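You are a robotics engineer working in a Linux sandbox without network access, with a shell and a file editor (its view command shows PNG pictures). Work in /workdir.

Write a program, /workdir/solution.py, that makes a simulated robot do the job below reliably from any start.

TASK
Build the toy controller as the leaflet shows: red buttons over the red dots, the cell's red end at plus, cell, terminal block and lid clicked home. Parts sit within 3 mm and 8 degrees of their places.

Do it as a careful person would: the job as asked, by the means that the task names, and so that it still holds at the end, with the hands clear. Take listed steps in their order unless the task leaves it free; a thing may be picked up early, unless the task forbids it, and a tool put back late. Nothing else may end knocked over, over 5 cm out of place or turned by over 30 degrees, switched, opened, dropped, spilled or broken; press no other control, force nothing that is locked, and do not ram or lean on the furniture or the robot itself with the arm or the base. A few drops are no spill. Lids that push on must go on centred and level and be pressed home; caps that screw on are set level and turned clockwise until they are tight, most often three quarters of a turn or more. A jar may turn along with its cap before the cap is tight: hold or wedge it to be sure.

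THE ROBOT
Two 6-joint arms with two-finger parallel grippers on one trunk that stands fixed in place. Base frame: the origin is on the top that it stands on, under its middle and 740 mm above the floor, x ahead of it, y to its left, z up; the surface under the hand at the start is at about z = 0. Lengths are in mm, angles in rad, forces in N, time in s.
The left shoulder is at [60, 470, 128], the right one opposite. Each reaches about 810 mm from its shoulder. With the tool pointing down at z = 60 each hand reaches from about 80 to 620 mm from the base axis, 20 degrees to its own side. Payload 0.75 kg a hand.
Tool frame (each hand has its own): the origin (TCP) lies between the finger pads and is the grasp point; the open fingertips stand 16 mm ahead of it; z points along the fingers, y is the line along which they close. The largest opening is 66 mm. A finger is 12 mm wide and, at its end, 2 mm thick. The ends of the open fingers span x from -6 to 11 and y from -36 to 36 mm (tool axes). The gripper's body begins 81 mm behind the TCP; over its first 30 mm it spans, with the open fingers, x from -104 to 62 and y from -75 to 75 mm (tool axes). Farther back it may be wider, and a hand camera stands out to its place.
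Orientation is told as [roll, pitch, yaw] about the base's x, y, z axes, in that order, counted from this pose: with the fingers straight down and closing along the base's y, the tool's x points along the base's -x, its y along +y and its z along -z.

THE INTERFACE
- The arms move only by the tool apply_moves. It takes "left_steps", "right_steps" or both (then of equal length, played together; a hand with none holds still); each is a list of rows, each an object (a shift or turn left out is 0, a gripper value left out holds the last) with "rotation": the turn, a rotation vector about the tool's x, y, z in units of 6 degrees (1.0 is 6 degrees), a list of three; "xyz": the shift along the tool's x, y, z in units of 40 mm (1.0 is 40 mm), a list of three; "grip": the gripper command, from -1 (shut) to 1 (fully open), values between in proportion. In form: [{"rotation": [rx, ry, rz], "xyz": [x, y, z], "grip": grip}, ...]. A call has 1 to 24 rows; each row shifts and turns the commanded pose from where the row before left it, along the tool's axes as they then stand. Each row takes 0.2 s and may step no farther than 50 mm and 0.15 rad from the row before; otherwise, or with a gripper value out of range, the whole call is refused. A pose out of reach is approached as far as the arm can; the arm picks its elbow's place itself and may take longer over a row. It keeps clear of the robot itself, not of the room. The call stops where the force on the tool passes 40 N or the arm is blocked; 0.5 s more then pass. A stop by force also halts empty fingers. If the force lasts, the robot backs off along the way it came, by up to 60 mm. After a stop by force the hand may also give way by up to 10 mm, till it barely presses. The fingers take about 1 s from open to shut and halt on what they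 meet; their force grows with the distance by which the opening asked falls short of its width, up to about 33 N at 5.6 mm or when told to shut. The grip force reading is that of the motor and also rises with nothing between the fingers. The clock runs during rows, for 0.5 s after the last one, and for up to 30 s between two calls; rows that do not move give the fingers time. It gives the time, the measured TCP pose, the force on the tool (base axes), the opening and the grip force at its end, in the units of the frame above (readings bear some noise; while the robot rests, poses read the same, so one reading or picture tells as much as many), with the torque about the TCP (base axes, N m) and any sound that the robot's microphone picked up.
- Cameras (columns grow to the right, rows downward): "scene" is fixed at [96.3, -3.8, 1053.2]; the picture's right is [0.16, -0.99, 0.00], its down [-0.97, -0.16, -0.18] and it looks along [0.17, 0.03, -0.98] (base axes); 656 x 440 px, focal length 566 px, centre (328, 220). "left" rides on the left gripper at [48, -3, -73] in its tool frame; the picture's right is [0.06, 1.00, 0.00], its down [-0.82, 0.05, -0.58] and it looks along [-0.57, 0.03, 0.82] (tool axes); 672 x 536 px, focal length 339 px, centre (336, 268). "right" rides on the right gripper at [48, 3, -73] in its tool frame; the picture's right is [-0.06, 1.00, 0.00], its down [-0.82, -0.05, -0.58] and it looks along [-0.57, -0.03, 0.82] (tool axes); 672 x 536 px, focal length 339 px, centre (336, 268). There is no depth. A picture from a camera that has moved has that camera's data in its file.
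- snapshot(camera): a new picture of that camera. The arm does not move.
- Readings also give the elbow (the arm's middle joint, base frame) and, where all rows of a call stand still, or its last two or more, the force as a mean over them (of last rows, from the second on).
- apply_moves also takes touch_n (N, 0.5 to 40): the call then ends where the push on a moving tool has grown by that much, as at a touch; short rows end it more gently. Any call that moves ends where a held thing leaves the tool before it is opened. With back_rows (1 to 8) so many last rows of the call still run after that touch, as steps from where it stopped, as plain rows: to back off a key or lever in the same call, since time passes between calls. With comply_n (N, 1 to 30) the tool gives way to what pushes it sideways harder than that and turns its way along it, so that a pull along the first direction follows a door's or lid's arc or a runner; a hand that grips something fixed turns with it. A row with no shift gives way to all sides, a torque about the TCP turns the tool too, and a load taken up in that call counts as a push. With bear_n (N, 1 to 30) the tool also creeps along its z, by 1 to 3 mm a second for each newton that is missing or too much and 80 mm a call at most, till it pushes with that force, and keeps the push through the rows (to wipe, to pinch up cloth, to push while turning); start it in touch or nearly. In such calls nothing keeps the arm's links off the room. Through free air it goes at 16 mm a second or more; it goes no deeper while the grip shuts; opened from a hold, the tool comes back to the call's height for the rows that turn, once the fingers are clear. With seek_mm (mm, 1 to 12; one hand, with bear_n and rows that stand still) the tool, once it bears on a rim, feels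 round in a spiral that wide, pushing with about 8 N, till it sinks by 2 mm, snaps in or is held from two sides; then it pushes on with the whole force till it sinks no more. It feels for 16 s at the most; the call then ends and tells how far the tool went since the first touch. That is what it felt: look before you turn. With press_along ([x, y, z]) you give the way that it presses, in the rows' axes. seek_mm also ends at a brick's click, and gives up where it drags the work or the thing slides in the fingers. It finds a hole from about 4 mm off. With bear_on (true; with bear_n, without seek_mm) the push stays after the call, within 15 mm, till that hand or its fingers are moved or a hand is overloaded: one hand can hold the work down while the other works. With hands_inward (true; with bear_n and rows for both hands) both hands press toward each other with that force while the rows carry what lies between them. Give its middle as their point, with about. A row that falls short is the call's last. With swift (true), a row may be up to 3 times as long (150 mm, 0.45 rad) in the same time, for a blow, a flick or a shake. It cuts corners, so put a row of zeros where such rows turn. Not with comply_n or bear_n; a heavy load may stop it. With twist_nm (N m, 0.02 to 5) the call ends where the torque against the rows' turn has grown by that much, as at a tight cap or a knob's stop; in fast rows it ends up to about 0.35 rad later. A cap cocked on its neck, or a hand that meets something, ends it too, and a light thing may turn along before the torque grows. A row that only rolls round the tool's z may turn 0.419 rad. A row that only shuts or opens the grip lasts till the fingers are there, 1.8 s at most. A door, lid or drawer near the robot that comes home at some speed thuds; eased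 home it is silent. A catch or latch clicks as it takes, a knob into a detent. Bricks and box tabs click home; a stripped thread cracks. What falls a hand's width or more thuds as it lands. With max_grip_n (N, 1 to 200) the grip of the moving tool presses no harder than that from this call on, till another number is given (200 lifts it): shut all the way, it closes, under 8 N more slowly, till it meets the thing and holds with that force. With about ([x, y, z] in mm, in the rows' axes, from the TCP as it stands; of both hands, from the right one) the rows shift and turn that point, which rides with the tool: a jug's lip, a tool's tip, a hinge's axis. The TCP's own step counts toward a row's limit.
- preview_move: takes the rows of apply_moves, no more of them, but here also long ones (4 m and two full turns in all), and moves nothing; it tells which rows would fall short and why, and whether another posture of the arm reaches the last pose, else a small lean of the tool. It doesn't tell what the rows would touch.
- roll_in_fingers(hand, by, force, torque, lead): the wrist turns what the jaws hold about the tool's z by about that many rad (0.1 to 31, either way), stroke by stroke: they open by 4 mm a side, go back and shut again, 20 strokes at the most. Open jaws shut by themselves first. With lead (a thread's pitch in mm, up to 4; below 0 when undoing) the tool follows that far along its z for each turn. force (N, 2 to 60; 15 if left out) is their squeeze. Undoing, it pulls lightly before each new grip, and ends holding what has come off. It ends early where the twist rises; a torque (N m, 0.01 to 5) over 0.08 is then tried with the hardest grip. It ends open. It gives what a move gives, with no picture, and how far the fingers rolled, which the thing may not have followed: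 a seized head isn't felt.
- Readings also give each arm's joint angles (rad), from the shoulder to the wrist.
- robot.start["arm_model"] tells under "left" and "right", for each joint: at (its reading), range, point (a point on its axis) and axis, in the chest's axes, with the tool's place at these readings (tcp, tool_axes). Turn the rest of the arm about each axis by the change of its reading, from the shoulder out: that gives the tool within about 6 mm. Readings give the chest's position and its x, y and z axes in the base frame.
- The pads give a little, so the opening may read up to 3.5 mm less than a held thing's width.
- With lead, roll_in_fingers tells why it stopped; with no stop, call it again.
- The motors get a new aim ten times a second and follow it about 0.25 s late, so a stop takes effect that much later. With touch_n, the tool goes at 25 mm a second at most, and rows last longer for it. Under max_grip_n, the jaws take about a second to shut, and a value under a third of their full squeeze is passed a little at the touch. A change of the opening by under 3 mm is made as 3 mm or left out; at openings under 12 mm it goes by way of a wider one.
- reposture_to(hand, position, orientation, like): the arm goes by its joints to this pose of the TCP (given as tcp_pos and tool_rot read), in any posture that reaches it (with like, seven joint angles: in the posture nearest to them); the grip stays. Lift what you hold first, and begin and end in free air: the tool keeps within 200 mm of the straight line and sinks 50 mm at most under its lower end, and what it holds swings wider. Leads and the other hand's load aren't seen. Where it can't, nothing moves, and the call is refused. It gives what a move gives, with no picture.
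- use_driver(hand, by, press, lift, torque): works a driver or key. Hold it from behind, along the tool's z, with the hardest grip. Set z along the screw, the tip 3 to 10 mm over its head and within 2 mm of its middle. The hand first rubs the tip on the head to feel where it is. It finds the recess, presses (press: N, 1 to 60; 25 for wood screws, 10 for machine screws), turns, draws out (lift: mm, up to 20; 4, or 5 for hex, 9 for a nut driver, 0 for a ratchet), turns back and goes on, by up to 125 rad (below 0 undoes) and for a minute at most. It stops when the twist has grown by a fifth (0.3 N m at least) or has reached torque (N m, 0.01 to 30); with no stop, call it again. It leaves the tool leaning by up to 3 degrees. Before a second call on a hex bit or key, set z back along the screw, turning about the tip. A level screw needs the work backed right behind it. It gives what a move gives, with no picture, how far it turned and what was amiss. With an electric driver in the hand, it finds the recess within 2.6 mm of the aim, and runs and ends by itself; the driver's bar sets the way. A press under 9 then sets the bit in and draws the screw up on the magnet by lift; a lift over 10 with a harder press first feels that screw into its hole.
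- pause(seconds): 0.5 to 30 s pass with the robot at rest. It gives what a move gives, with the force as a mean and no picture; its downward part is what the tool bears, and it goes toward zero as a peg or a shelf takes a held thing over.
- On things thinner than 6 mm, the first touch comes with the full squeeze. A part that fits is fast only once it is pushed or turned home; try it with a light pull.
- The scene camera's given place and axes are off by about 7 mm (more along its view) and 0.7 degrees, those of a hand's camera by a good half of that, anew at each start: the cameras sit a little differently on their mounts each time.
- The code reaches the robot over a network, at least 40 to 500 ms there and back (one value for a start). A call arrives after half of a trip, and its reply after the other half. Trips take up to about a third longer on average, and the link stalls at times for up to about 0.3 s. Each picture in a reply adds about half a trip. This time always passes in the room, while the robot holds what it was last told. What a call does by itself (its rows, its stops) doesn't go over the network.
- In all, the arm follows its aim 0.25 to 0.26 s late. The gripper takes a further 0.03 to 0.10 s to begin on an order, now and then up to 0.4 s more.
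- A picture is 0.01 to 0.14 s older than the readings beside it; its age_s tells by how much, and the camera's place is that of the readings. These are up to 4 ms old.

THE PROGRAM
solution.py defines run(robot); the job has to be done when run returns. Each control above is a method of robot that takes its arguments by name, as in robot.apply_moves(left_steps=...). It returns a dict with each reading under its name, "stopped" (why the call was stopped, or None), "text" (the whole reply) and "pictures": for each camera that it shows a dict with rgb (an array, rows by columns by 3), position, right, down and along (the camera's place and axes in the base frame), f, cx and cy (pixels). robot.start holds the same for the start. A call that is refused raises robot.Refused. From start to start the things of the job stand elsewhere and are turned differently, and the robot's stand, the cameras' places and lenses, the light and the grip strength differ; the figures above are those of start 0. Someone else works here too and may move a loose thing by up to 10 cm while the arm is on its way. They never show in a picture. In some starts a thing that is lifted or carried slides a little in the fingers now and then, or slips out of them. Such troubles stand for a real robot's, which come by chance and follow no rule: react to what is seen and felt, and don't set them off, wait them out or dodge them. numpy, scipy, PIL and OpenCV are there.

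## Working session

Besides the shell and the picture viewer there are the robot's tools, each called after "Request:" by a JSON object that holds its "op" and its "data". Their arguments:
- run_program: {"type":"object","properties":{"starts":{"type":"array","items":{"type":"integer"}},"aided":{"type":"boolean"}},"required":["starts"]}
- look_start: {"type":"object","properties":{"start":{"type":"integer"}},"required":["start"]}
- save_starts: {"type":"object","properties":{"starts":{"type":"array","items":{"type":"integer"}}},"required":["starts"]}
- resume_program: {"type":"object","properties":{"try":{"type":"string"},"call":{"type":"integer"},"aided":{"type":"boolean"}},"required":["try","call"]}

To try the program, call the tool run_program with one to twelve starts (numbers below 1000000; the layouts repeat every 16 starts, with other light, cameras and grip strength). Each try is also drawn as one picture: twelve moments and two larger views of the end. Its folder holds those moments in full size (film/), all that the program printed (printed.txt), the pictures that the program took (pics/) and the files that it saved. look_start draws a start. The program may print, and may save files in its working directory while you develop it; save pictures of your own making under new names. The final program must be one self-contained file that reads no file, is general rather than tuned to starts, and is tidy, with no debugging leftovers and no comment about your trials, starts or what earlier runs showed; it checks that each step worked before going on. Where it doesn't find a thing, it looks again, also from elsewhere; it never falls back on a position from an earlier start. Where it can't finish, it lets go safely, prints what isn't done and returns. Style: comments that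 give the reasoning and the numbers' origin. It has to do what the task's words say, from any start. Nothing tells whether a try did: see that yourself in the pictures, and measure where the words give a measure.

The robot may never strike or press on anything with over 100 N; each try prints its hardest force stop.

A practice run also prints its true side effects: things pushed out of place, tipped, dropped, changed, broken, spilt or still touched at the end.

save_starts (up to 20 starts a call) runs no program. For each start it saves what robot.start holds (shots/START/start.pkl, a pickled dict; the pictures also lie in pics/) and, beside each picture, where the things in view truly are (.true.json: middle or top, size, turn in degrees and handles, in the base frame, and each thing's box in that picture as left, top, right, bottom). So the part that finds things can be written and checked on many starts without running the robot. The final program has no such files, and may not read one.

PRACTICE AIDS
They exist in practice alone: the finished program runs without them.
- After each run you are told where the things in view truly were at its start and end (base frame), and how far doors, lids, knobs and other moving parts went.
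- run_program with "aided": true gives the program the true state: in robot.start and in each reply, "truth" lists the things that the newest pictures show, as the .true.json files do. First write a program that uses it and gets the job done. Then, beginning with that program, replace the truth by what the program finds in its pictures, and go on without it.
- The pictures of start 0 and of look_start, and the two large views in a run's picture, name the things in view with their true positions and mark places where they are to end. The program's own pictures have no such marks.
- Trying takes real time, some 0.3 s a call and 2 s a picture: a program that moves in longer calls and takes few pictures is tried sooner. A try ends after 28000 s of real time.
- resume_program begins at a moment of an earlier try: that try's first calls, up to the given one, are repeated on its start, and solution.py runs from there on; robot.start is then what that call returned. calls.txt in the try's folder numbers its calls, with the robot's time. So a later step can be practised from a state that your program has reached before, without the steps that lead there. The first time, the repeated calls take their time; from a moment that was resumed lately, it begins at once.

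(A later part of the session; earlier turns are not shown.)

```bash
cd /workdir && cat src/h_job.py | sed -n 420,570p; cat src/g_plan.py
```

```text
        part.clicked = self.link.clicks > clicks
        self.slide(arm, raised(arm.tool, HOVER), 12)

    def see_fitted(self, part, place, views, others):
        """The poses of a fitted part and of its seat, and how well the views bear the part out."""
        seats = [self.seat_in_view(place, view, part.where) for view in views]
        seat, views = seats[-1], [view.without(*others) for view in views]
        if part.kind is not PAD:        # its cap hides its collar; other seats show well enough to true up each view
            for view, seen in zip(views, seats):
                view.camera = seat @ inverse(seen) @ view.camera
        # A switch's dark sides hardly show among its neighbours; its top tells how high it stands.
        model, doubt = (SWITCH_TOP, [2, 2, 3] + [FIXED] * 3) if part.kind is SWITCH else (part.kind.model, [1, 1, 2, 0.1, 0.1, 0.05])
        where = fit(model, seat, views, doubt, (4, 3, 2, 2, 1, 1, 0))
        self.scene.parts.remove(part)
        for view in views:
            self.scene.weigh(view)
        self.scene.parts.append(part)
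        merit = np.mean([merit_of(part.kind, where, view) for view in views])
        if part.kind is SWITCH and not any(view.shows_colour("red", apply(where, BUTTON)) for view in views):
            merit = 0
        return where, seat, merit

    def inspect(self, step):
        """Looks at a step's parts from two sides. One that doesn't sit right counts as loose again."""
        parts = [part for part in self.scene.parts if part.place in step]
        middle = np.mean([place.seat[:3, 3] for place in step], 0)
        views = [self.look_at(self.arms, middle, 190 if step[0].kind is LID else 150, unit(np.array(sight)))
                 for sight in ((-0.35, -0.4, -1), (0.35, 0.1, -1))]
        if None in views:
            raise Trouble("the work can't be looked at")
        for part in parts:
            place, part.place = part.place, None
            others = [(other.kind.model, other.where) for other in parts if other is not part]
            part.where, seat, merit = self.see_fitted(part, place, views, others)
            error = difference(nearest_way(part.kind, part.where, seat), seat)
            note("RESULT", place.name, error * [1, 1, 1, 57, 57, 57], merit, part.clicked)
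            # The task allows 3 mm and 8 degrees. A part caught on a lead-in stands 2 mm high or more;
            # one that has yet to click may do so, as long as it lies level.
            high, askew = 2.5 if part.kind is PAD else 1.7, 8 * DEG
            if place.clicks and part.presses < PRESSES:
                high, askew = place.depth / 2 + 1, 14 * DEG
            if merit > 0.4 and (part.clicked or norm(error[:2]) < 2.3 and -2.5 < error[2] < high and norm(error[3:]) < askew):
                part.place = place
                if part.kind is LID:
                    self.lid = nearest_way(LID, part.where, LID_SEAT)
        return not self.open_places(step)

    # ------------------------------------------------------------------------- the whole

    def recover(self, troubles):
        """After trouble: lifts the hand clear, puts down what it still holds, and looks at the spot."""
        arm = self.working
        if arm is None:
            return
        spot = (arm.tool @ FINGERTIPS)[:3, 3]
        if arm.held and arm.opening < arm.held.width / 3:
            self.scene.missed.append((arm.held.part.kind, spot))
            arm.held = None
        if spot[2] < 80:
            with contextlib.suppress(Trouble):
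                self.slide(arm, raised(arm.tool, 40), 10)
        if troubles > 1:
            arm.jump(self.parking(arm))
        if arm.held:
            self.set_aside(arm)
        self.look_at(self.arms, spot * [1, 1, 0] + 15 * UP, 210)

    def advance(self, places, attempt):
        """Does the next thing toward filling one of these places."""
        kind = places[0].kind
        if not self.scene.loose(kind):
            return self.search(kind, attempt + 1)
        plan = self.choose(places)
        part, sight = plan.part, plan.part.wanted_sight()
        note("PLAN", kind.name, part.where[:3, 3], part.where[2, :3], part.merit, plan.arm.side, plan.place and plan.place.name, plan.cost, sight, plan.arm.reply["t"], plan.width, np.arccos(-(plan.goal @ plan.tool)[2, 2]) * 57)
        if sight is not None or not np.isfinite(plan.cost):
            part.inspections += 1
            return self.look_at(self.arms, part.where[:3, 3], 160, -UP if sight is None else sight, part)
        tool = self.approach(plan)
        if tool is not None:
            self.take(plan, tool)
            if plan.place:
                self.insert(plan)
            else:
                plan.part.failures.clear()
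                self.put_down(plan.arm, plan.goal)

    def open_places(self, step):
        return [place for place in step if not any(part.place is place for part in self.scene.parts)]

    def do_step(self, step):
        """Works at one step of the leaflet till it is seen to be done, or the tries are used up."""
        troubles = 0
        for attempt in range(10 * len(step) + 12):
            try:
                if troubles:
                    self.recover(troubles)
                troubles = 0
                if self.open_places(step):
                    self.advance(self.open_places(step), attempt)
                elif self.inspect(step):
                    unheard = [part for part in self.scene.parts
                               if part.place in step and part.place.clicks and not part.clicked and part.presses < PRESSES]
                    if not unheard:
                        return True
                    self.press(unheard[0])
            except MISHAPS as trouble:
                note("TROUBLE", trouble)
                troubles += 1
        return False

    def work(self):
        for arm in self.arms:
            arm.find_fingertips([self.link.start["pictures"][arm.side]["rgb"]])
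            arm.jump(self.parking(arm))
        for arm in self.arms[::-1]:
            self.get_bearings(arm)
            self.survey(arm)
        note("found", [sum(p.kind is kind for p in self.scene.parts) for kind in (CELL, TERMINAL, SWITCH, LID, PAD)])
        for step in STEPS:
            if not self.do_step(step):
                return

    def withdraw(self):
        """Puts down what is still held and takes the hands clear of the work."""
        for troubles in range(3):
            with contextlib.suppress(*MISHAPS):
                if troubles or any(arm.held for arm in self.arms):
                    self.recover(troubles)
                return self.park()

    def undone(self):
        """The places that are empty, or whose parts haven't been heard to click."""
        done = [part.place for part in self.scene.parts if part.place and (part.clicked or not part.place.clicks)]
        return list(dict.fromkeys(place.name for step in STEPS for place in step if place not in done))


def run(robot):
    job = Job(robot)
    try:
        job.work()
    except MISHAPS as trouble:
        print(f"Stopped: {trouble}.")
    job.withdraw()
    undone = job.undone()
    print("Not done: " + ", ".join(undone) + "." if undone else "The controller is built.")


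# ----------------------------------------------------------------------------- room for the hand

def finger_points():
    """Points on both fingers: their place with the jaws shut, and their share of the way out."""
    points = []
    for back in (0, 3, 7, 12, 18, 25, 33, 42, 52, 64, 78):
        x0, x1, thick = finger_section(TIP - back)
        for x, s in itertools.product(np.linspace(x0, x1, 4 if back < 20 else 3), (-1, 1)):
            points += [(x, s * thick, TIP - back, s, 1), (x, s * thick / 2, TIP - back, s, 0.5)]
            if back < 10:
                points.append((x, s * 1.5, TIP - back, s, 0))
    return np.array(points, np.float32)


FINGER_POINTS = finger_points()
# The underside of the gripper's body with the camera, and its sides up toward the wrist.
BODY_POINTS = np.array(
    [(x, y, -81) for x in np.linspace(-104, 30, 9) for y in np.linspace(-75, 75, 9) if x > -50 or abs(y) < 60]
    + [(x, y, z) for x in (46, 62) for y in (-25, 0, 25) for z in (-78, -111)]
    + [(x, y, z) for x, y in ((-104, 0), (60, 0), (0, -75), (0, 75)) for z in (-111, -150)], np.float32)
# The hand camera's lines of sight to what the fingers hold.
SIGHT_POINTS = np.array([(3.5 + 44.5 * k, y * (1 - k), 12 - 85 * k) for k in np.arange(0.2, 1, 0.03) for y in (-8, 8)], np.float32)
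GAP = 4.5       # between each open finger and the part; the hand arrives within about 2 mm
TIGHT_GAP = 1.8     # for a part that lies close to something


class Room:
    """Heights of all that the hand must keep clear of, widened for the fingers and for the body."""

    def __init__(self, heights, margin=1):
        self.heights, self.for_fingers, self.for_body = heights, widen(heights, margin), widen(heights, margin + 9)

    def over(self, tools, points, heights):
        placed = points @ tools[:, :3, :3].astype(np.float32).swapaxes(1, 2) + tools[:, None, :3, 3].astype(np.float32)
        return (placed[..., 2] - height_at(heights, placed)).min(1)

    def clearance(self, tools, widths, gap=GAP):
        """How far each tool pose may sink before it touches; the body is given 7 mm more."""
        fingers = np.tile(FINGER_POINTS[:, :3], (len(tools), 1, 1))
        fingers[..., 1] += FINGER_POINTS[:, 3] * (np.reshape(widths, (-1, 1)) / 2 + gap * FINGER_POINTS[:, 4])
        return np.minimum(self.over(tools, fingers, self.for_fingers), self.over(tools, BODY_POINTS, self.for_body) - 7)


def strain(arm, tools):
    """A cost that grows toward the joints' limits, where the arm is least exact; infinite beyond."""
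    q = arm.calibration.rough_joints(tools)
    spare = np.nan_to_num(np.minimum(q - JOINT_LOW, JOINT_HIGH - q), nan=-1)
    cost = np.exp(-abs(spare) / [0.1, 0.1, 0.2, 0.1, 0.05, 0.15]) @ [1, 1, 2, 1, 1, 1]
    straight_wrist = 3 * np.exp(-abs(q[..., 4]) / 0.2)
    return np.where((spare > 0).all(-1), cost + straight_wrist, np.inf)


def raised(tools, by):
    return tools + pose(by * UP) - np.eye(4)


# ----------------------------------------------------------------------------- grasps

class Grasps:
    """The ways to hold a kind of part: tool poses in the part's frame, with widths and costs."""

    def __init__(self, pairs):
        """Each pair of faces is (frame, width, half length, half height); the jaws close along its y."""
        rows = []
        for frame, width, half_x, half_z in pairs:
            face = np.array([(x, 0, z) for x in np.arange(0.5 - half_x, half_x) for z in np.arange(0.5 - half_z, half_z)])
            slides = (0, -0.4 * half_x, 0.4 * half_x) if half_x > 10 else (0,)
            for angle, turn, depth, slide in itertools.product(np.arange(36) * 10 * DEG, (0, np.pi), (-1.5, 0, 1.5, 3, 4.5), slides):
                tool = pose([slide, 0, 0], ry(angle) @ rz(turn)) @ pose([-TIP_MIDDLE, 0, depth - TIP])
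                x, _, z = apply(inverse(tool), face).T
                # The fingers must have a hold even if they come 1.5 mm short.
                held = (z < TIP - 1.5) & (x > finger_section(z)[0]) & (x < finger_section(z)[1])
                if held.sum() >= 15:
                    cost = 22 / held.sum() + 0.05 * abs(face[held, 0].mean()) + 0.03 * abs(slide) + 0.004 * width
                    rows.append((frame @ tool, width, cost))
        self.tools, self.widths, self.costs = (np.array(column) for column in zip(*rows))


ACROSS, LENGTHWISE, FROM_TOP = np.eye(4), pose(axes=rz(QUARTER)), pose(axes=rx(QUARTER))
# Round things touch the fingers along a line, taken as a strip 4 mm wide. No finger goes on a button.
# The cell is held near an end: if that end meets its contact, it has no lever to turn the cell in the fingers.
GRASPS = {SWITCH: Grasps([(ACROSS, 9.7, 14, 8), (LENGTHWISE, 27.8, 5, 8), (shifted(FROM_TOP, [-7, 0, 0]), 15.8, 7, 5)]),
          TERMINAL: Grasps([(ACROSS, 10.8, 11, 7.5), (LENGTHWISE, 21.8, 5.5, 7.5), (FROM_TOP, 14.8, 11, 5.5)]),
          PAD: Grasps([(ACROSS, 13, 11, 4), (LENGTHWISE, 22, 6.5, 4), (shifted(FROM_TOP, -6 * UP), 20, 5, 2)]),
          CELL: Grasps([(pose([x, 0, 0]), 14, 8, 2) for x in (-15, 15)]),
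          LID: Grasps([(pose([0, 0, 7.25], rz(k * 15 * DEG)), 21.8, 2, 7) for k in range(12)])}
HOVER = 45.0
STOP_COST, TIGHT_COST = 1.5, 2.5
# How a part may be put down on the way, and the extra cost where it is apt to topple or roll.
PUT_DOWN = {SWITCH: zip(ON_ANY_FACE, (0, 0, 0, 1, 1)), TERMINAL: zip(ON_ANY_FACE, (0, 0, 0, 1, 1, 0)),
            PAD: [(rx(QUARTER), 0), (rx(-QUARTER), 0), (rx(np.pi), 0), (np.eye(3), 3)], CELL: [(np.eye(3), 3)], LID: []}
PUT_DOWN = {kind: list(ways) for kind, ways in PUT_DOWN.items()}


def grasp_costs(kind, poses, arms, room, tilt_weight, gap=GAP):
    """cost[pose, arm, grasp] of having the hand on a part that lies at one of these poses."""
    grasps = GRASPS[kind]
    costs = np.full((len(poses), len(arms), len(grasps.tools)), np.inf)
    for row, where in zip(costs, poses):
        tools = where @ grasps.tools
        tilt = np.arccos(np.clip(-tools[:, 2, 2], -1, 1))
        few = np.nonzero((tilt < 56 * DEG) & (abs(tools[:, 2, 1]) < 0.65))[0]
        reach = np.array([np.maximum(strain(arm, tools[few]), strain(arm, raised(tools[few], HOVER))) for arm in arms])
        reached = np.isfinite(reach).any(0)
        few, reach = few[reached], reach[:, reached]
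        if len(few):
            clear = room.clearance(tools[few], grasps.widths[few], gap)
            cost = tilt_weight * (tilt[few] / (40 * DEG)) ** 2 + 3 * np.exp(-np.maximum(clear, -5) / 1.2)
            cost += 2.5 * (room.over(tools[few], SIGHT_POINTS, room.heights) < 0)
            row[:, few] = reach + np.where(clear > -1, cost + 2 * abs(tools[few, 2, 1]), np.inf)
    return costs


def free_spots(room, part):
    """Bare, level spots for putting a part down: some near it, some before the housing for both hands."""
    spots = [(x, -112) for x in range(-105, 106, 35)]
    spots += sorted(itertools.product((-300, -255, -210, -165, 160, 210, 260, 300), (-45, 20, 90, 130)),
                    key=lambda spot: norm(spot - (part.where[:2, 3] + [0, 30]) / 2))
    disc = np.array(list(itertools.product(range(-26, 27, 2), repeat=2)))
    disc = disc[norm(disc) < 27]
    level = [(*spot, height_at(room.heights, np.array(spot))) for spot in spots
             if np.ptp(height_at(room.heights, spot + disc)) < 0.5]
    return [spot for spot in level if spot[1] < MAT_Y[0]] + [spot for spot in level if spot[1] > MAT_Y[0]][:4]


def stops_for(part, room):
    """The poses in which a part may be put down, and their extra costs."""
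    kind = part.kind
    ways = [(pose([x, y, z - (kind.edges @ rest[2]).min()], rz(k * 30 * DEG) @ rest), cost)
            for x, y, z in free_spots(room, part) for rest, cost in PUT_DOWN[kind] for k in range(12)]
    return [stop for stop, _ in ways], np.array([cost for _, cost in ways])


class Plan:
    """The next carry of a part: with which arm and grasp, and to which pose (a place's, or a stop's)."""

    def __init__(self, cost, part, arm, grasp, gap, place, goal):
        self.cost, self.part, self.arm, self.gap, self.place, self.goal = cost, part, arm, gap, place, goal
        self.grasp, self.tool, self.width = grasp, GRASPS[part.kind].tools[grasp], GRASPS[part.kind].widths[grasp]


def plan_carry(part, places, arms, room, with_stops):
    """The cheapest way to any of the places: straight there, or by stops that turn the part or hand it over."""
    kind = part.kind
    goals = [(place, way) for place in places for way in place.ways]
    blocked = room.over(np.array([raised(place.seat, place.depth) for place, _ in goals]), kind.edges, room.heights) < -3
    roomy, tight = (grasp_costs(kind, [part.where], arms, room, 0.3, gap)[0] for gap in (GAP, TIGHT_GAP))
    taking = np.minimum(roomy, tight + TIGHT_COST) + GRASPS[kind].costs + part.grudge(arms)
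    fitting = grasp_costs(kind, [way for _, way in goals], arms, room, 1.2)
    fitting[blocked] = np.inf
    onward, targets = fitting, goals
    stops, extra = stops_for(part, room) if with_stops else ([], None)
    if stops:
        at_stops = grasp_costs(kind, stops, arms, room, 0.3)
        for _ in range(3):
            rest_of_way = (at_stops + GRASPS[kind].costs + onward.min(0)).min((1, 2)) + extra + STOP_COST
            onward = np.concatenate([fitting, at_stops + rest_of_way[:, None, None]])
        targets = goals + [(None, stop) for stop in stops]
    total = taking + onward
    # A part that lies askew in the housing sits in the fingers less surely than one taken from level ground.
    total[:len(goals)] += 4 * (abs(part.where[:2, 3]) < [102, 48]).all()
    target, arm, grasp = np.unravel_index(total.argmin(), total.shape)
    gap = GAP if roomy[arm, grasp] < tight[arm, grasp] + TIGHT_COST else TIGHT_GAP
    return Plan(total.min(), part, arms[arm], grasp, gap, *targets[target])


# ----------------------------------------------------------------------------- the places

class Place:
    """Where a part belongs. Its underside meets the rim `depth` over its seat; it is let go `short` of it."""

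    def __init__(self, name, kind, seat, depth, short=0.0, clicks=False):
        self.name, self.kind, self.seat, self.depth, self.short, self.clicks = name, kind, seat, depth, short, clicks
        self.turns = [np.eye(4)] + [pose(axes=rz(np.pi))] * (kind in (LID, PAD))
        self.ways = [raised(seat, short) @ turn for turn in self.turns]


LID_SEAT = pose([0, 0, WALL_TOP + 2])
BUTTON_TOP = FLOOR + 18.4
SIDES = ["left"] * 4 + ["right"] * 4
SWITCH_PLACES = [Place(f"{side} switch {k % 4 + 1}", SWITCH, arm @ pose([23, 0, FLOOR + 7.9]), POCKET_TOP - FLOOR)
                 for k, (side, arm) in enumerate(zip(SIDES, ARMS_OF_CROSSES))]
PAD_PLACES = [Place(f"{side} key pad {k % 4 + 1}", PAD, arm @ pose([30, 0, BUTTON_TOP + 16], rz(QUARTER)), 9.8, 1.5)
              for k, (side, arm) in enumerate(zip(SIDES, ARMS_OF_CROSSES))]
# The leaflet's steps. The cell is let go early, since the fingers would meet the rails of its holder.
# A step that comes again is checked once more, after the work beside it.
STEPS = [[Place("cell", CELL, pose([0, -24, FLOOR + 7]), 12.6, 3.0, clicks=True)],
         [Place("terminal block", TERMINAL, pose([0, 24, FLOOR + 7.4]), 5.0, clicks=True)],
         SWITCH_PLACES[:4], SWITCH_PLACES[4:], SWITCH_PLACES[:4],
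         [Place("lid", LID, LID_SEAT, LID_HEIGHT - 2, clicks=True)], PAD_PLACES[:4], PAD_PLACES[4:], PAD_PLACES[:4]]
```

```bash
cd /workdir && cat src/e_scene.py
```

```text
# ----------------------------------------------------------------------------- the kinds of part

def edge_points(faces, spacing):
    points = []
    for corners, _, _ in faces:
        for a, b in zip(corners, np.roll(corners, 1, 0)):
            points += list(np.linspace(a, b, int(norm(b - a) / spacing) + 2))
    points = np.array(points)
    return points[np.unique((points / spacing * 2).round(), axis=0, return_index=True)[1]]


QUARTER = np.pi / 2
ON_ANY_FACE = [np.eye(3), rx(QUARTER), rx(-QUARTER), ry(QUARTER), ry(-QUARTER), rx(np.pi)]


class Kind:
    """A kind of part: its shape, the weight of each colour in finding it, the ways it may lie."""

    def __init__(self, name, faces, colours, rests, unseen=()):
        self.name, self.model, self.colours, self.rests = name, Model(faces), colours, rests
        self.colour = next(iter(colours))
        self.solid = faces + list(unseen)
        self.edges = edge_points(self.solid, 5)
        self.radius = norm(self.model.points).max()
        self.weights = np.array([[weight * (material == colour) for colour, weight in colours.items()]
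                                 for material in self.model.materials], np.float32)
        self.resting = np.array([rz(yaw) @ rest for rest in rests for yaw in np.arange(24) * 15 * DEG])


SWITCH = Kind("switch", switch_faces(), {"black": 1, "red": 3}, ON_ANY_FACE[:5] + [rx(np.pi) @ ry(-8 * DEG)])
TERMINAL = Kind("terminal block", terminal_faces(), {"green": 1, "steel": 1.5}, ON_ANY_FACE)
# A pad may also rest on an edge of its cap and the end of its stem.
PAD = Kind("key pad", pad_faces(), {"wood": 1},
           [np.eye(3), rx(QUARTER), ry(QUARTER), rx(np.pi), rx(69 * DEG), ry(63 * DEG)])
LID_HEIGHT = 8.5        # plate and lip
CELL = Kind("cell", cell_faces(), {"blue": 1, "red": 1}, [np.eye(3)])
LID = Kind("lid", lid_faces(), {"wood": 1}, [np.eye(3)], block(None, span(102), span(48), (-LID_HEIGHT, 0)))
COLLARS = DOTS * [1, 1, 0] + 2 * UP
STAND = Model(stand_faces())
PAD_IN_STAND = pose([0, 0, MAT_TOP + 16])
FULL_STAND = Model(stand_faces() + moved(pad_faces(), PAD_IN_STAND))
# For a part that leans on something: every direction of its z, about 22 degrees apart, and every turn.
TUMBLED = np.array([rz(2.4 * k) @ ry(np.arccos(1 - (k + 0.5) / 40)) @ rz(turn)
                    for k in range(80) for turn in np.arange(16) * 22.5 * DEG])


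class Part:
    def __init__(self, kind, where, views=(), merit=1.0):
        self.kind, self.where, self.views, self.merit = kind, where, list(views), merit
        self.place = None       # the place where it is fitted, once it is
        self.on_its_way = False
        self.failures = []      # (arm, tool pose) of each attempt on it that failed
        self.inspections = 0
        self.clicked, self.presses = False, 0

    def best_views(self, *more):
        """Up to three of its views: the nearest, then those that add most by their direction."""
        views = self.views + list(more)
        lines = np.array([view.camera[:3, 3] for view in views]).reshape(-1, 3) - self.where[:3, 3]
        novelty, chosen = np.ones(len(views)), []
        for _ in range(min(3, len(views))):
            k = np.argmax(novelty / norm(lines))
            chosen.append(views[k])
            novelty = np.minimum(novelty, norm(unit(lines) - unit(lines[k])))
        return chosen

    def wanted_sight(self):
        """A direction in which the part should yet be seen before its pose is trusted, or None."""
        if self.kind is LID or self.inspections >= 3:
            return None
        lines = np.array([view.camera[:3, 3] for view in self.views]).reshape(-1, 3) - self.where[:3, 3]
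        if self.kind is TERMINAL:       # only its screws and its holes tell which way round it lies
            for axis in (self.where[:3, 2], -self.where[:3, 1]):
                if not (abs(lines @ axis) / norm(lines) ** 2 > 0.5 / 210).any():
                    return -unit(axis * np.sign(axis[2] + 0.3) * (-1) ** self.inspections * [1, 1, 0] + UP)
        if len(lines) < 2 or self.merit < 0.7:
            sights = np.array([rz(k + 0.4 * self.inspections) @ [0.57, 0, -0.82] for k in range(6)])
            return sights[np.argmin((-unit(lines) @ sights.T).max(0, initial=-1))]
        return None

    def grudge(self, arms):
        """cost[arm, grasp] for being like a grasp that has failed on this part."""
        tools = self.where @ GRASPS[self.kind].tools
        cost = np.full((len(arms), len(tools)), 0.5 * len(self.failures))
        for arm, tool in self.failures:
            cost[arms.index(arm)] += 0.6 * (norm(tools[:, :3, :3] - tool[:3, :3], (1, 2)) < 0.4)
        return cost


# ----------------------------------------------------------------------------- heights

MAP_LOW, MAP_SIZE = np.array([-660, -380]), np.array([1320, 840])      # 1 mm a cell


def stamp(heights, faces, where=np.eye(4)):
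    for corners, normal, _ in moved(faces, where):
        if normal[2] > 0.05:
            cells = np.round((corners[:, :2] - MAP_LOW) * 16).astype(np.int32)
            low, high = np.maximum(cells.min(0) // 16 - 1, 0), cells.max(0) // 16 + 3
            patch = heights[low[1]:high[1], low[0]:high[0]]
            if patch.size:
                face = cv2.fillConvexPoly(np.zeros_like(patch), cells - 16 * low, float(corners[:, 2].max()), shift=4)
                np.maximum(patch, face, out=patch)
    return heights


def height_at(heights, points):
    x, y = (np.clip((points[..., k] + (0.5 - MAP_LOW[k])).astype(np.int32), 0, MAP_SIZE[k] - 1) for k in (0, 1))
    return heights[y, x]


def widen(heights, by):
    return cv2.dilate(heights, cv2.getStructuringElement(cv2.MORPH_ELLIPSE, (2 * by + 1,) * 2))


COARSE_MAP = np.dstack([*np.meshgrid(*(np.arange(1, n, 3) + low for low, n in zip(MAP_LOW, MAP_SIZE))),
                        np.zeros(MAP_SIZE[::-1] // 3)])
LEAFLET_X = np.array([-90, 395])
GROUND = stamp(np.zeros(MAP_SIZE[::-1], np.float32),
               FIXTURES.faces + WALLS.faces + block(None, span(102), span(48), (MAT_TOP, FLOOR)))


# ----------------------------------------------------------------------------- finding parts

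PITCH = 1.1     # mm a pixel of the templates
NEUTRAL = 127   # evidence is kept in bytes; this value speaks neither for a part nor against it


def template(kind, where, camera, window, scale):
    """Weights that reward the part's colours within its outline and its main colour's absence round it."""
    shades = render(kind.model, inverse(camera) @ where, window, scale)[0]
    weights = kind.weights[shades]
    weights[grow(shades, 2) & (shades == 0), 0] = -0.4
    return weights


def patch_round(kind, view, point, radius):
    """The view's evidence for this kind round a point, with the window and scale that it is cut at."""
    scale = apply(inverse(view.camera), point)[2] / FOCAL / PITCH
    half = int(1.25 * radius / PITCH) + 3
    middle = project(view.camera, point)
    to_picture = np.c_[np.eye(2) / scale, middle - (half - 0.5) / scale - 0.5]
    patch = cv2.warpAffine(view.evidence[kind], to_picture, (2 * half, 2 * half),
                           flags=cv2.INTER_LINEAR | cv2.WARP_INVERSE_MAP, borderValue=(NEUTRAL,) * 4)
    patch = patch.reshape(2 * half, 2 * half, -1).astype(np.float32) / NEUTRAL - 1
    return patch, (*(middle - half / scale), *(middle + half / scale)), scale


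def agreement(kind, where, view):
    """The evidence that the view gives for this pose, and the most that it could give."""
    patch, window, scale = patch_round(kind, view, where[:3, 3], kind.radius)
    weights = template(kind, where, view.camera, window, scale)
    return (weights * patch).sum(), abs(weights * patch).sum() + 1


def merit_of(kind, where, view):
    return np.divide(*agreement(kind, where, view))


def misfit(model, where, view, painting="painted"):
    """How unlike the picture the model's painting is (or the bare background, painted in its stead)."""
    shown = imitate(model, where, view, 0.5)
    if shown is None:
        return 2.0
    return np.log(((shown["real"] - shown[painting]) ** 2).sum(-1)[shown["used"]] / 200 + 1).mean()


def guesses(kind, seed, views, rotations, ground, most):
    """The best poses near the seed, of all in which the part, so turned, touches the ground."""
    shifts = np.array(list(itertools.product(np.arange(-12, 13) * 1.3, np.arange(-12, 13) * 1.3, [0])))
    places = np.empty((len(rotations), len(shifts), 3), np.float32)
    for k, axes in enumerate(rotations):
        outline = (kind.edges @ axes.T).astype(np.float32)
        places[k] = seed + shifts
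        places[k, :, 2] = (height_at(ground, places[k, :, None] + outline) - outline[:, 2]).max(1)
    scores = np.zeros(places.shape[:2])
    for view in views:
        _, window, scale = patch_round(kind, view, seed, kind.radius)
        templates = np.array([template(kind, pose(seed, axes), view.camera, window, scale) for axes in rotations])
        patch = patch_round(kind, view, seed, kind.radius + 20)[0]
        slid = np.lib.stride_tricks.sliding_window_view(patch, templates.shape[1:])[:, :, 0]
        maps = np.tensordot(templates, slid, ((1, 2, 3), (2, 3, 4)))
        cells = (project(view.camera, places) - project(view.camera, seed)) * scale + len(slid) // 2
        u, v = np.moveaxis(np.clip(cells.round().astype(int), 0, len(slid) - 1), -1, 0)
        scores += maps[np.arange(len(rotations))[:, None], v, u]
    found = []
    for k in np.argsort(-scores.max(1))[:12 * most]:
        if all(norm(rotvec(rotations[k] @ other[:3, :3].T)) > 0.5 for other in found):
            found.append(pose(places[k, scores[k].argmax()], rotations[k]))
    return found[:most]


def examine(kind, seed, views, ground):
    """The part that explains these views best round the seed."""
    def judged(where, handicap):
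        evidence, most = np.sum([agreement(kind, where, view) for view in views], 0)
        unlike = np.mean([misfit(kind.model, where, view) for view in views])
        return evidence * np.exp(-0.5 * unlike) * handicap, Part(kind, where, views, evidence / most)

    softens = (2, 2, 1.5, 1, 1, 0)
    results = [judged(fit(kind.model, guess, views, [3, 3, 0.05, 0.002, 0.002, 0.2], softens), 1)
               for guess in guesses(kind, seed, views, kind.resting, ground, 4)]
    best = max(results, key=lambda result: result[0])[1]
    uneven = np.ptp(height_at(ground, apply(best.where, 1.4 * kind.edges))) > 2
    if best.merit < (0.9 if uneven else 0.65) and len(views) > 1:
        results += [judged(fit(kind.model, guess, views, [3, 3, 3, 0.2, 0.2, 0.2], (2,) + softens), 0.94)
                    for guess in guesses(kind, best.where[:3, 3], views[:2], TUMBLED[::1 + 15 * (kind is CELL)], ground, 6)]
    return max(results, key=lambda result: result[0])[1]


def blobs(mask, camera, height):
    """Middles and areas (mm2) of a mask's patches, taken to lie at this height."""
    _, _, stats, middles = cv2.connectedComponentsWithStats(mask.astype(np.uint8))
    points = on_plane(camera, middles[1:] + 0.5, height)
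    return points, stats[1:, cv2.CC_STAT_AREA] * (apply(inverse(camera), points)[:, 2] / FOCAL) ** 2


class Scene:
    """What is known of the table: the parts, and how high things stand on it."""

    def __init__(self):
        self.parts = []
        self.missed = []        # (kind, spot) where a part was last known before it went missing
        self.base = NOMINAL_BASE
        self.cloth_votes, self.leaflet_feet = np.zeros((2, *COARSE_MAP.shape[:2])), []

    def note_surroundings(self, view):
        """Off the mat stand a leaflet (white) and cloths (orange, yellow); both are to be kept clear of."""
        seen = view.shows(COARSE_MAP) & (norm(COARSE_MAP - view.camera[:3, 3]) < 420)
        u, v = project(view.camera, COARSE_MAP[seen]).astype(int).T
        self.cloth_votes[:, seen] += [view.likeness["cloth"][v, u] > 0, view.likeness["cloth"][v, u] <= 0]
        white = np.zeros(seen.shape, np.uint8)
        white[seen] = (view.likeness["white"][v, u] > 0) & (COARSE_MAP[seen, 1] > MAT_Y[1] + 8)
        first = white.argmax(0)
        # A column's first white cell is the leaflet's foot only if the bare table before it is seen.
        columns = np.nonzero(white.any(0) & seen[first - 3, np.arange(len(first))])[0]
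        self.leaflet_feet += [y for x, y, _ in COARSE_MAP[first[columns], columns] if y < 300 and x < LEAFLET_X[1]]

    def far_edge(self, x):
        """Where the open table ends. Till the leaflet is seen, it may stand right behind the mat."""
        if not LEAFLET_X[0] < x < LEAFLET_X[1]:
            return MAT_Y[1] + 90
        return np.percentile(self.leaflet_feet, 25) - 7 if len(self.leaflet_feet) > 30 else MAT_Y[1] + 15

    def surroundings(self):
        cloth = cv2.morphologyEx((self.cloth_votes[0] > 3 * self.cloth_votes[1]).view(np.uint8), cv2.MORPH_CLOSE, np.ones((7, 7)))
        cloth = cv2.resize(cloth, MAP_SIZE.tolist(), interpolation=cv2.INTER_NEAREST)
        heights = np.clip(1.5 * (cv2.distanceTransform(cloth, cv2.DIST_L2, 3) - 3), 0, 60)
        # The leaflet is an A3 sheet that leans back by 30 degrees.
        sheet = np.clip(1.75 * (np.arange(MAP_SIZE[1]) + MAP_LOW[1] - self.far_edge(0)), 0, 270)
        behind = slice(*(LEAFLET_X - MAP_LOW[0]))
        heights[:, behind] = np.maximum(heights[:, behind], sheet[:, None])
        # The camera's post and the arms' feet, with the berth that the robot itself gives them.
        for middle, radius, height in [(np.zeros(3), 50, 400)] + [(shoulder, *size) for shoulder in SHOULDER.values()
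                                                                  for size in ((118, 95), (70, 140))]:
            cv2.circle(heights, (apply(self.base, middle)[:2] - MAP_LOW).astype(int).tolist(), radius, height, -1)
        return heights

    def heights(self, but=None):
        heights = np.maximum(GROUND, self.surroundings())
        for part in self.parts:
            if part is not but:
                stamp(heights, part.kind.solid, part.where)
        return heights

    def loose(self, kind):
        return [part for part in self.parts if part.kind is kind and part.place is None]

    def ground(self):
        heights = GROUND.copy()
        for part in self.parts:
            if part.place is not None or part.kind is LID:
                stamp(heights, part.kind.solid, part.where)
        return heights

    def weigh(self, view):
        """Gives the view its evidence for each kind; what is fixed or fitted speaks for no loose part."""
        materials = np.array(FIXTURES.materials)
        explained = {colour: (materials == colour)[view.fixtures[0]] for colour in view.likeness}
        view.evidence = {}
        for kind in (LID, CELL, TERMINAL, SWITCH, PAD):
            evidence = np.dstack([np.minimum(view.likeness[colour], ~grow(explained[colour], 2)) * view.usable
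                                  for colour in kind.colours])
            view.evidence[kind] = np.round(NEUTRAL * (evidence + 1)).astype(np.uint8)
            if kind is LID:
                for part in self.parts:
                    if part.place is not None or part.kind is LID:
                        for colour in part.kind.colours:
                            explained[colour] |= silhouette(part.kind.model, part.where, view.camera)

    def find_lid(self, view, focus):
        """The lid is see-through; it is found by the pattern of its eight collars."""
        for lid in self.loose(LID):
            seen = view.shows(apply(lid.where, COLLARS)).sum() * (norm((lid.where - view.camera)[:3, 3]) < 330)
            if seen < 5 and lid is not focus:
                return
            self.parts.remove(lid)
            where = fit(LID.model, lid.where, [view], [3, 3, 1, 0.01, 0.01, 0.05], (3, 2, 2, 1, 1, 0))
            if merit_of(LID, where, view) > 0.4:
                self.parts.append(Part(LID, where, [view]))
                self.parts[-1].failures = lid.failures
                return
            self.missed.append((LID, lid.where[:3, 3]))
        points, areas = blobs(view.likeness["wood"] * view.usable > 0, view.camera, MAT_TOP + LID_HEIGHT + 1)
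        points = points[(areas > 40) & (areas < 230) & (points[:, 1] < 290) & (norm(points - view.camera[:3, 3]) < 380)]
        best = 4.3, None
        for yaw in np.arange(-60, 60) * 1.5 * DEG:
            middles = (points[:, None] - COLLARS @ rz(yaw).T).reshape(-1, 3)
            votes = np.exp(-(norm(middles[:, None] - middles) / 4) ** 4).sum(1)
            if len(votes) and votes.max() > best[0]:
                best = votes.max(), pose([*middles[votes.argmax(), :2], MAT_TOP + LID_HEIGHT], rz(yaw))
        if best[1] is not None:
            where = fit(LID.model, best[1], [view], [3, 3, 0.3, 0.003, 0.003, 0.05])
            if merit_of(LID, where, view) > 0.4:
                self.parts.append(Part(LID, where, [view]))

    def update(self, view, focus=None):
        """Checks the known parts against a new view and looks for others; `focus` is examined afresh."""
        self.weigh(view)
        if not any(part.kind is LID and part.place is not None for part in self.parts):
            self.find_lid(view, focus)
            self.weigh(view)
        self.note_surroundings(view)
        ground = self.ground()
        for kind in (CELL, TERMINAL, SWITCH, PAD):
            self.update_kind(kind, view, ground, focus)
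        del view.likeness       # views are kept, and this is most of their bulk

    def update_kind(self, kind, view, ground, focus):
        def plain(where):
            return norm(where[:3, 3] - view.camera[:3, 3]) < 330 and view.shows(apply(where, kind.edges)).mean() > 0.85

        def in_reach(point):
            return plain(pose(point + 10 * UP)) or any(norm((old.where[:3, 3] - point)[:2]) < 15 for old in earlier)

        def add(part):
            for old in self.loose(kind) + earlier:
                if norm((old.where - part.where)[:2, 3]) < 9:
                    part.failures, part.on_its_way, part.inspections = old.failures, old.on_its_way, old.inspections
                    if old in self.parts:
                        self.parts.remove(old)
            self.parts.append(part)

        earlier = []
        for part in self.loose(kind):
            if plain(part.where) or part is focus and view.shows(apply(part.where, kind.edges)).mean() > 0.5:
                if merit_of(kind, part.where, view) < 0.7 or part is focus:
                    self.parts.remove(part)
                    earlier.append(part)
                else:
                    part.views = part.best_views(view)
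        if kind is PAD:
            for stand in STANDS:
                if plain(stand @ PAD_IN_STAND) and misfit(FULL_STAND, stand, view) < 0.7 * misfit(STAND, stand, view):
                    add(Part(PAD, stand @ PAD_IN_STAND, [view]))
        left = (view.evidence[kind][..., :1 + (kind is not TERMINAL)] > NEUTRAL).any(-1)
        for part in self.loose(kind):
            left &= ~grow(silhouette(kind.model, part.where, view.camera), 4)
        tried = []
        while True:
            points, areas = blobs(cv2.morphologyEx(left.view(np.uint8), cv2.MORPH_OPEN, np.ones((4, 4))), view.camera, 17)
            seeds = [point for point, area in zip(points, areas) if 70 < area < 2000 and abs(point[0]) < 425
                     and -190 < point[1] < self.far_edge(point[0]) and in_reach(point) and all(norm(point - t) > 3 for t in tried)]
            if not seeds:
                break
            tried.append(seeds[0])
            nearby = [old for old in earlier if norm((old.where[:3, 3] - seeds[0])[:2]) < 22]
            for views in [[view] + old.best_views() for old in nearby if old.views][:1] + [[view]]:
                part = examine(kind, seeds[0], views, ground)
                stands_out = misfit(kind.model, part.where, view, "background") - misfit(kind.model, part.where, view)
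                if part.merit > 0.5 and stands_out > 0.3:
                    add(part)
                    left &= ~grow(silhouette(kind.model, part.where, view.camera), 4)
                    break
        self.missed += [(kind, old.where[:3, 3]) for old in earlier
                        if all(norm((old.where - part.where)[:2, 3]) > 22 for part in self.loose(kind))]
```

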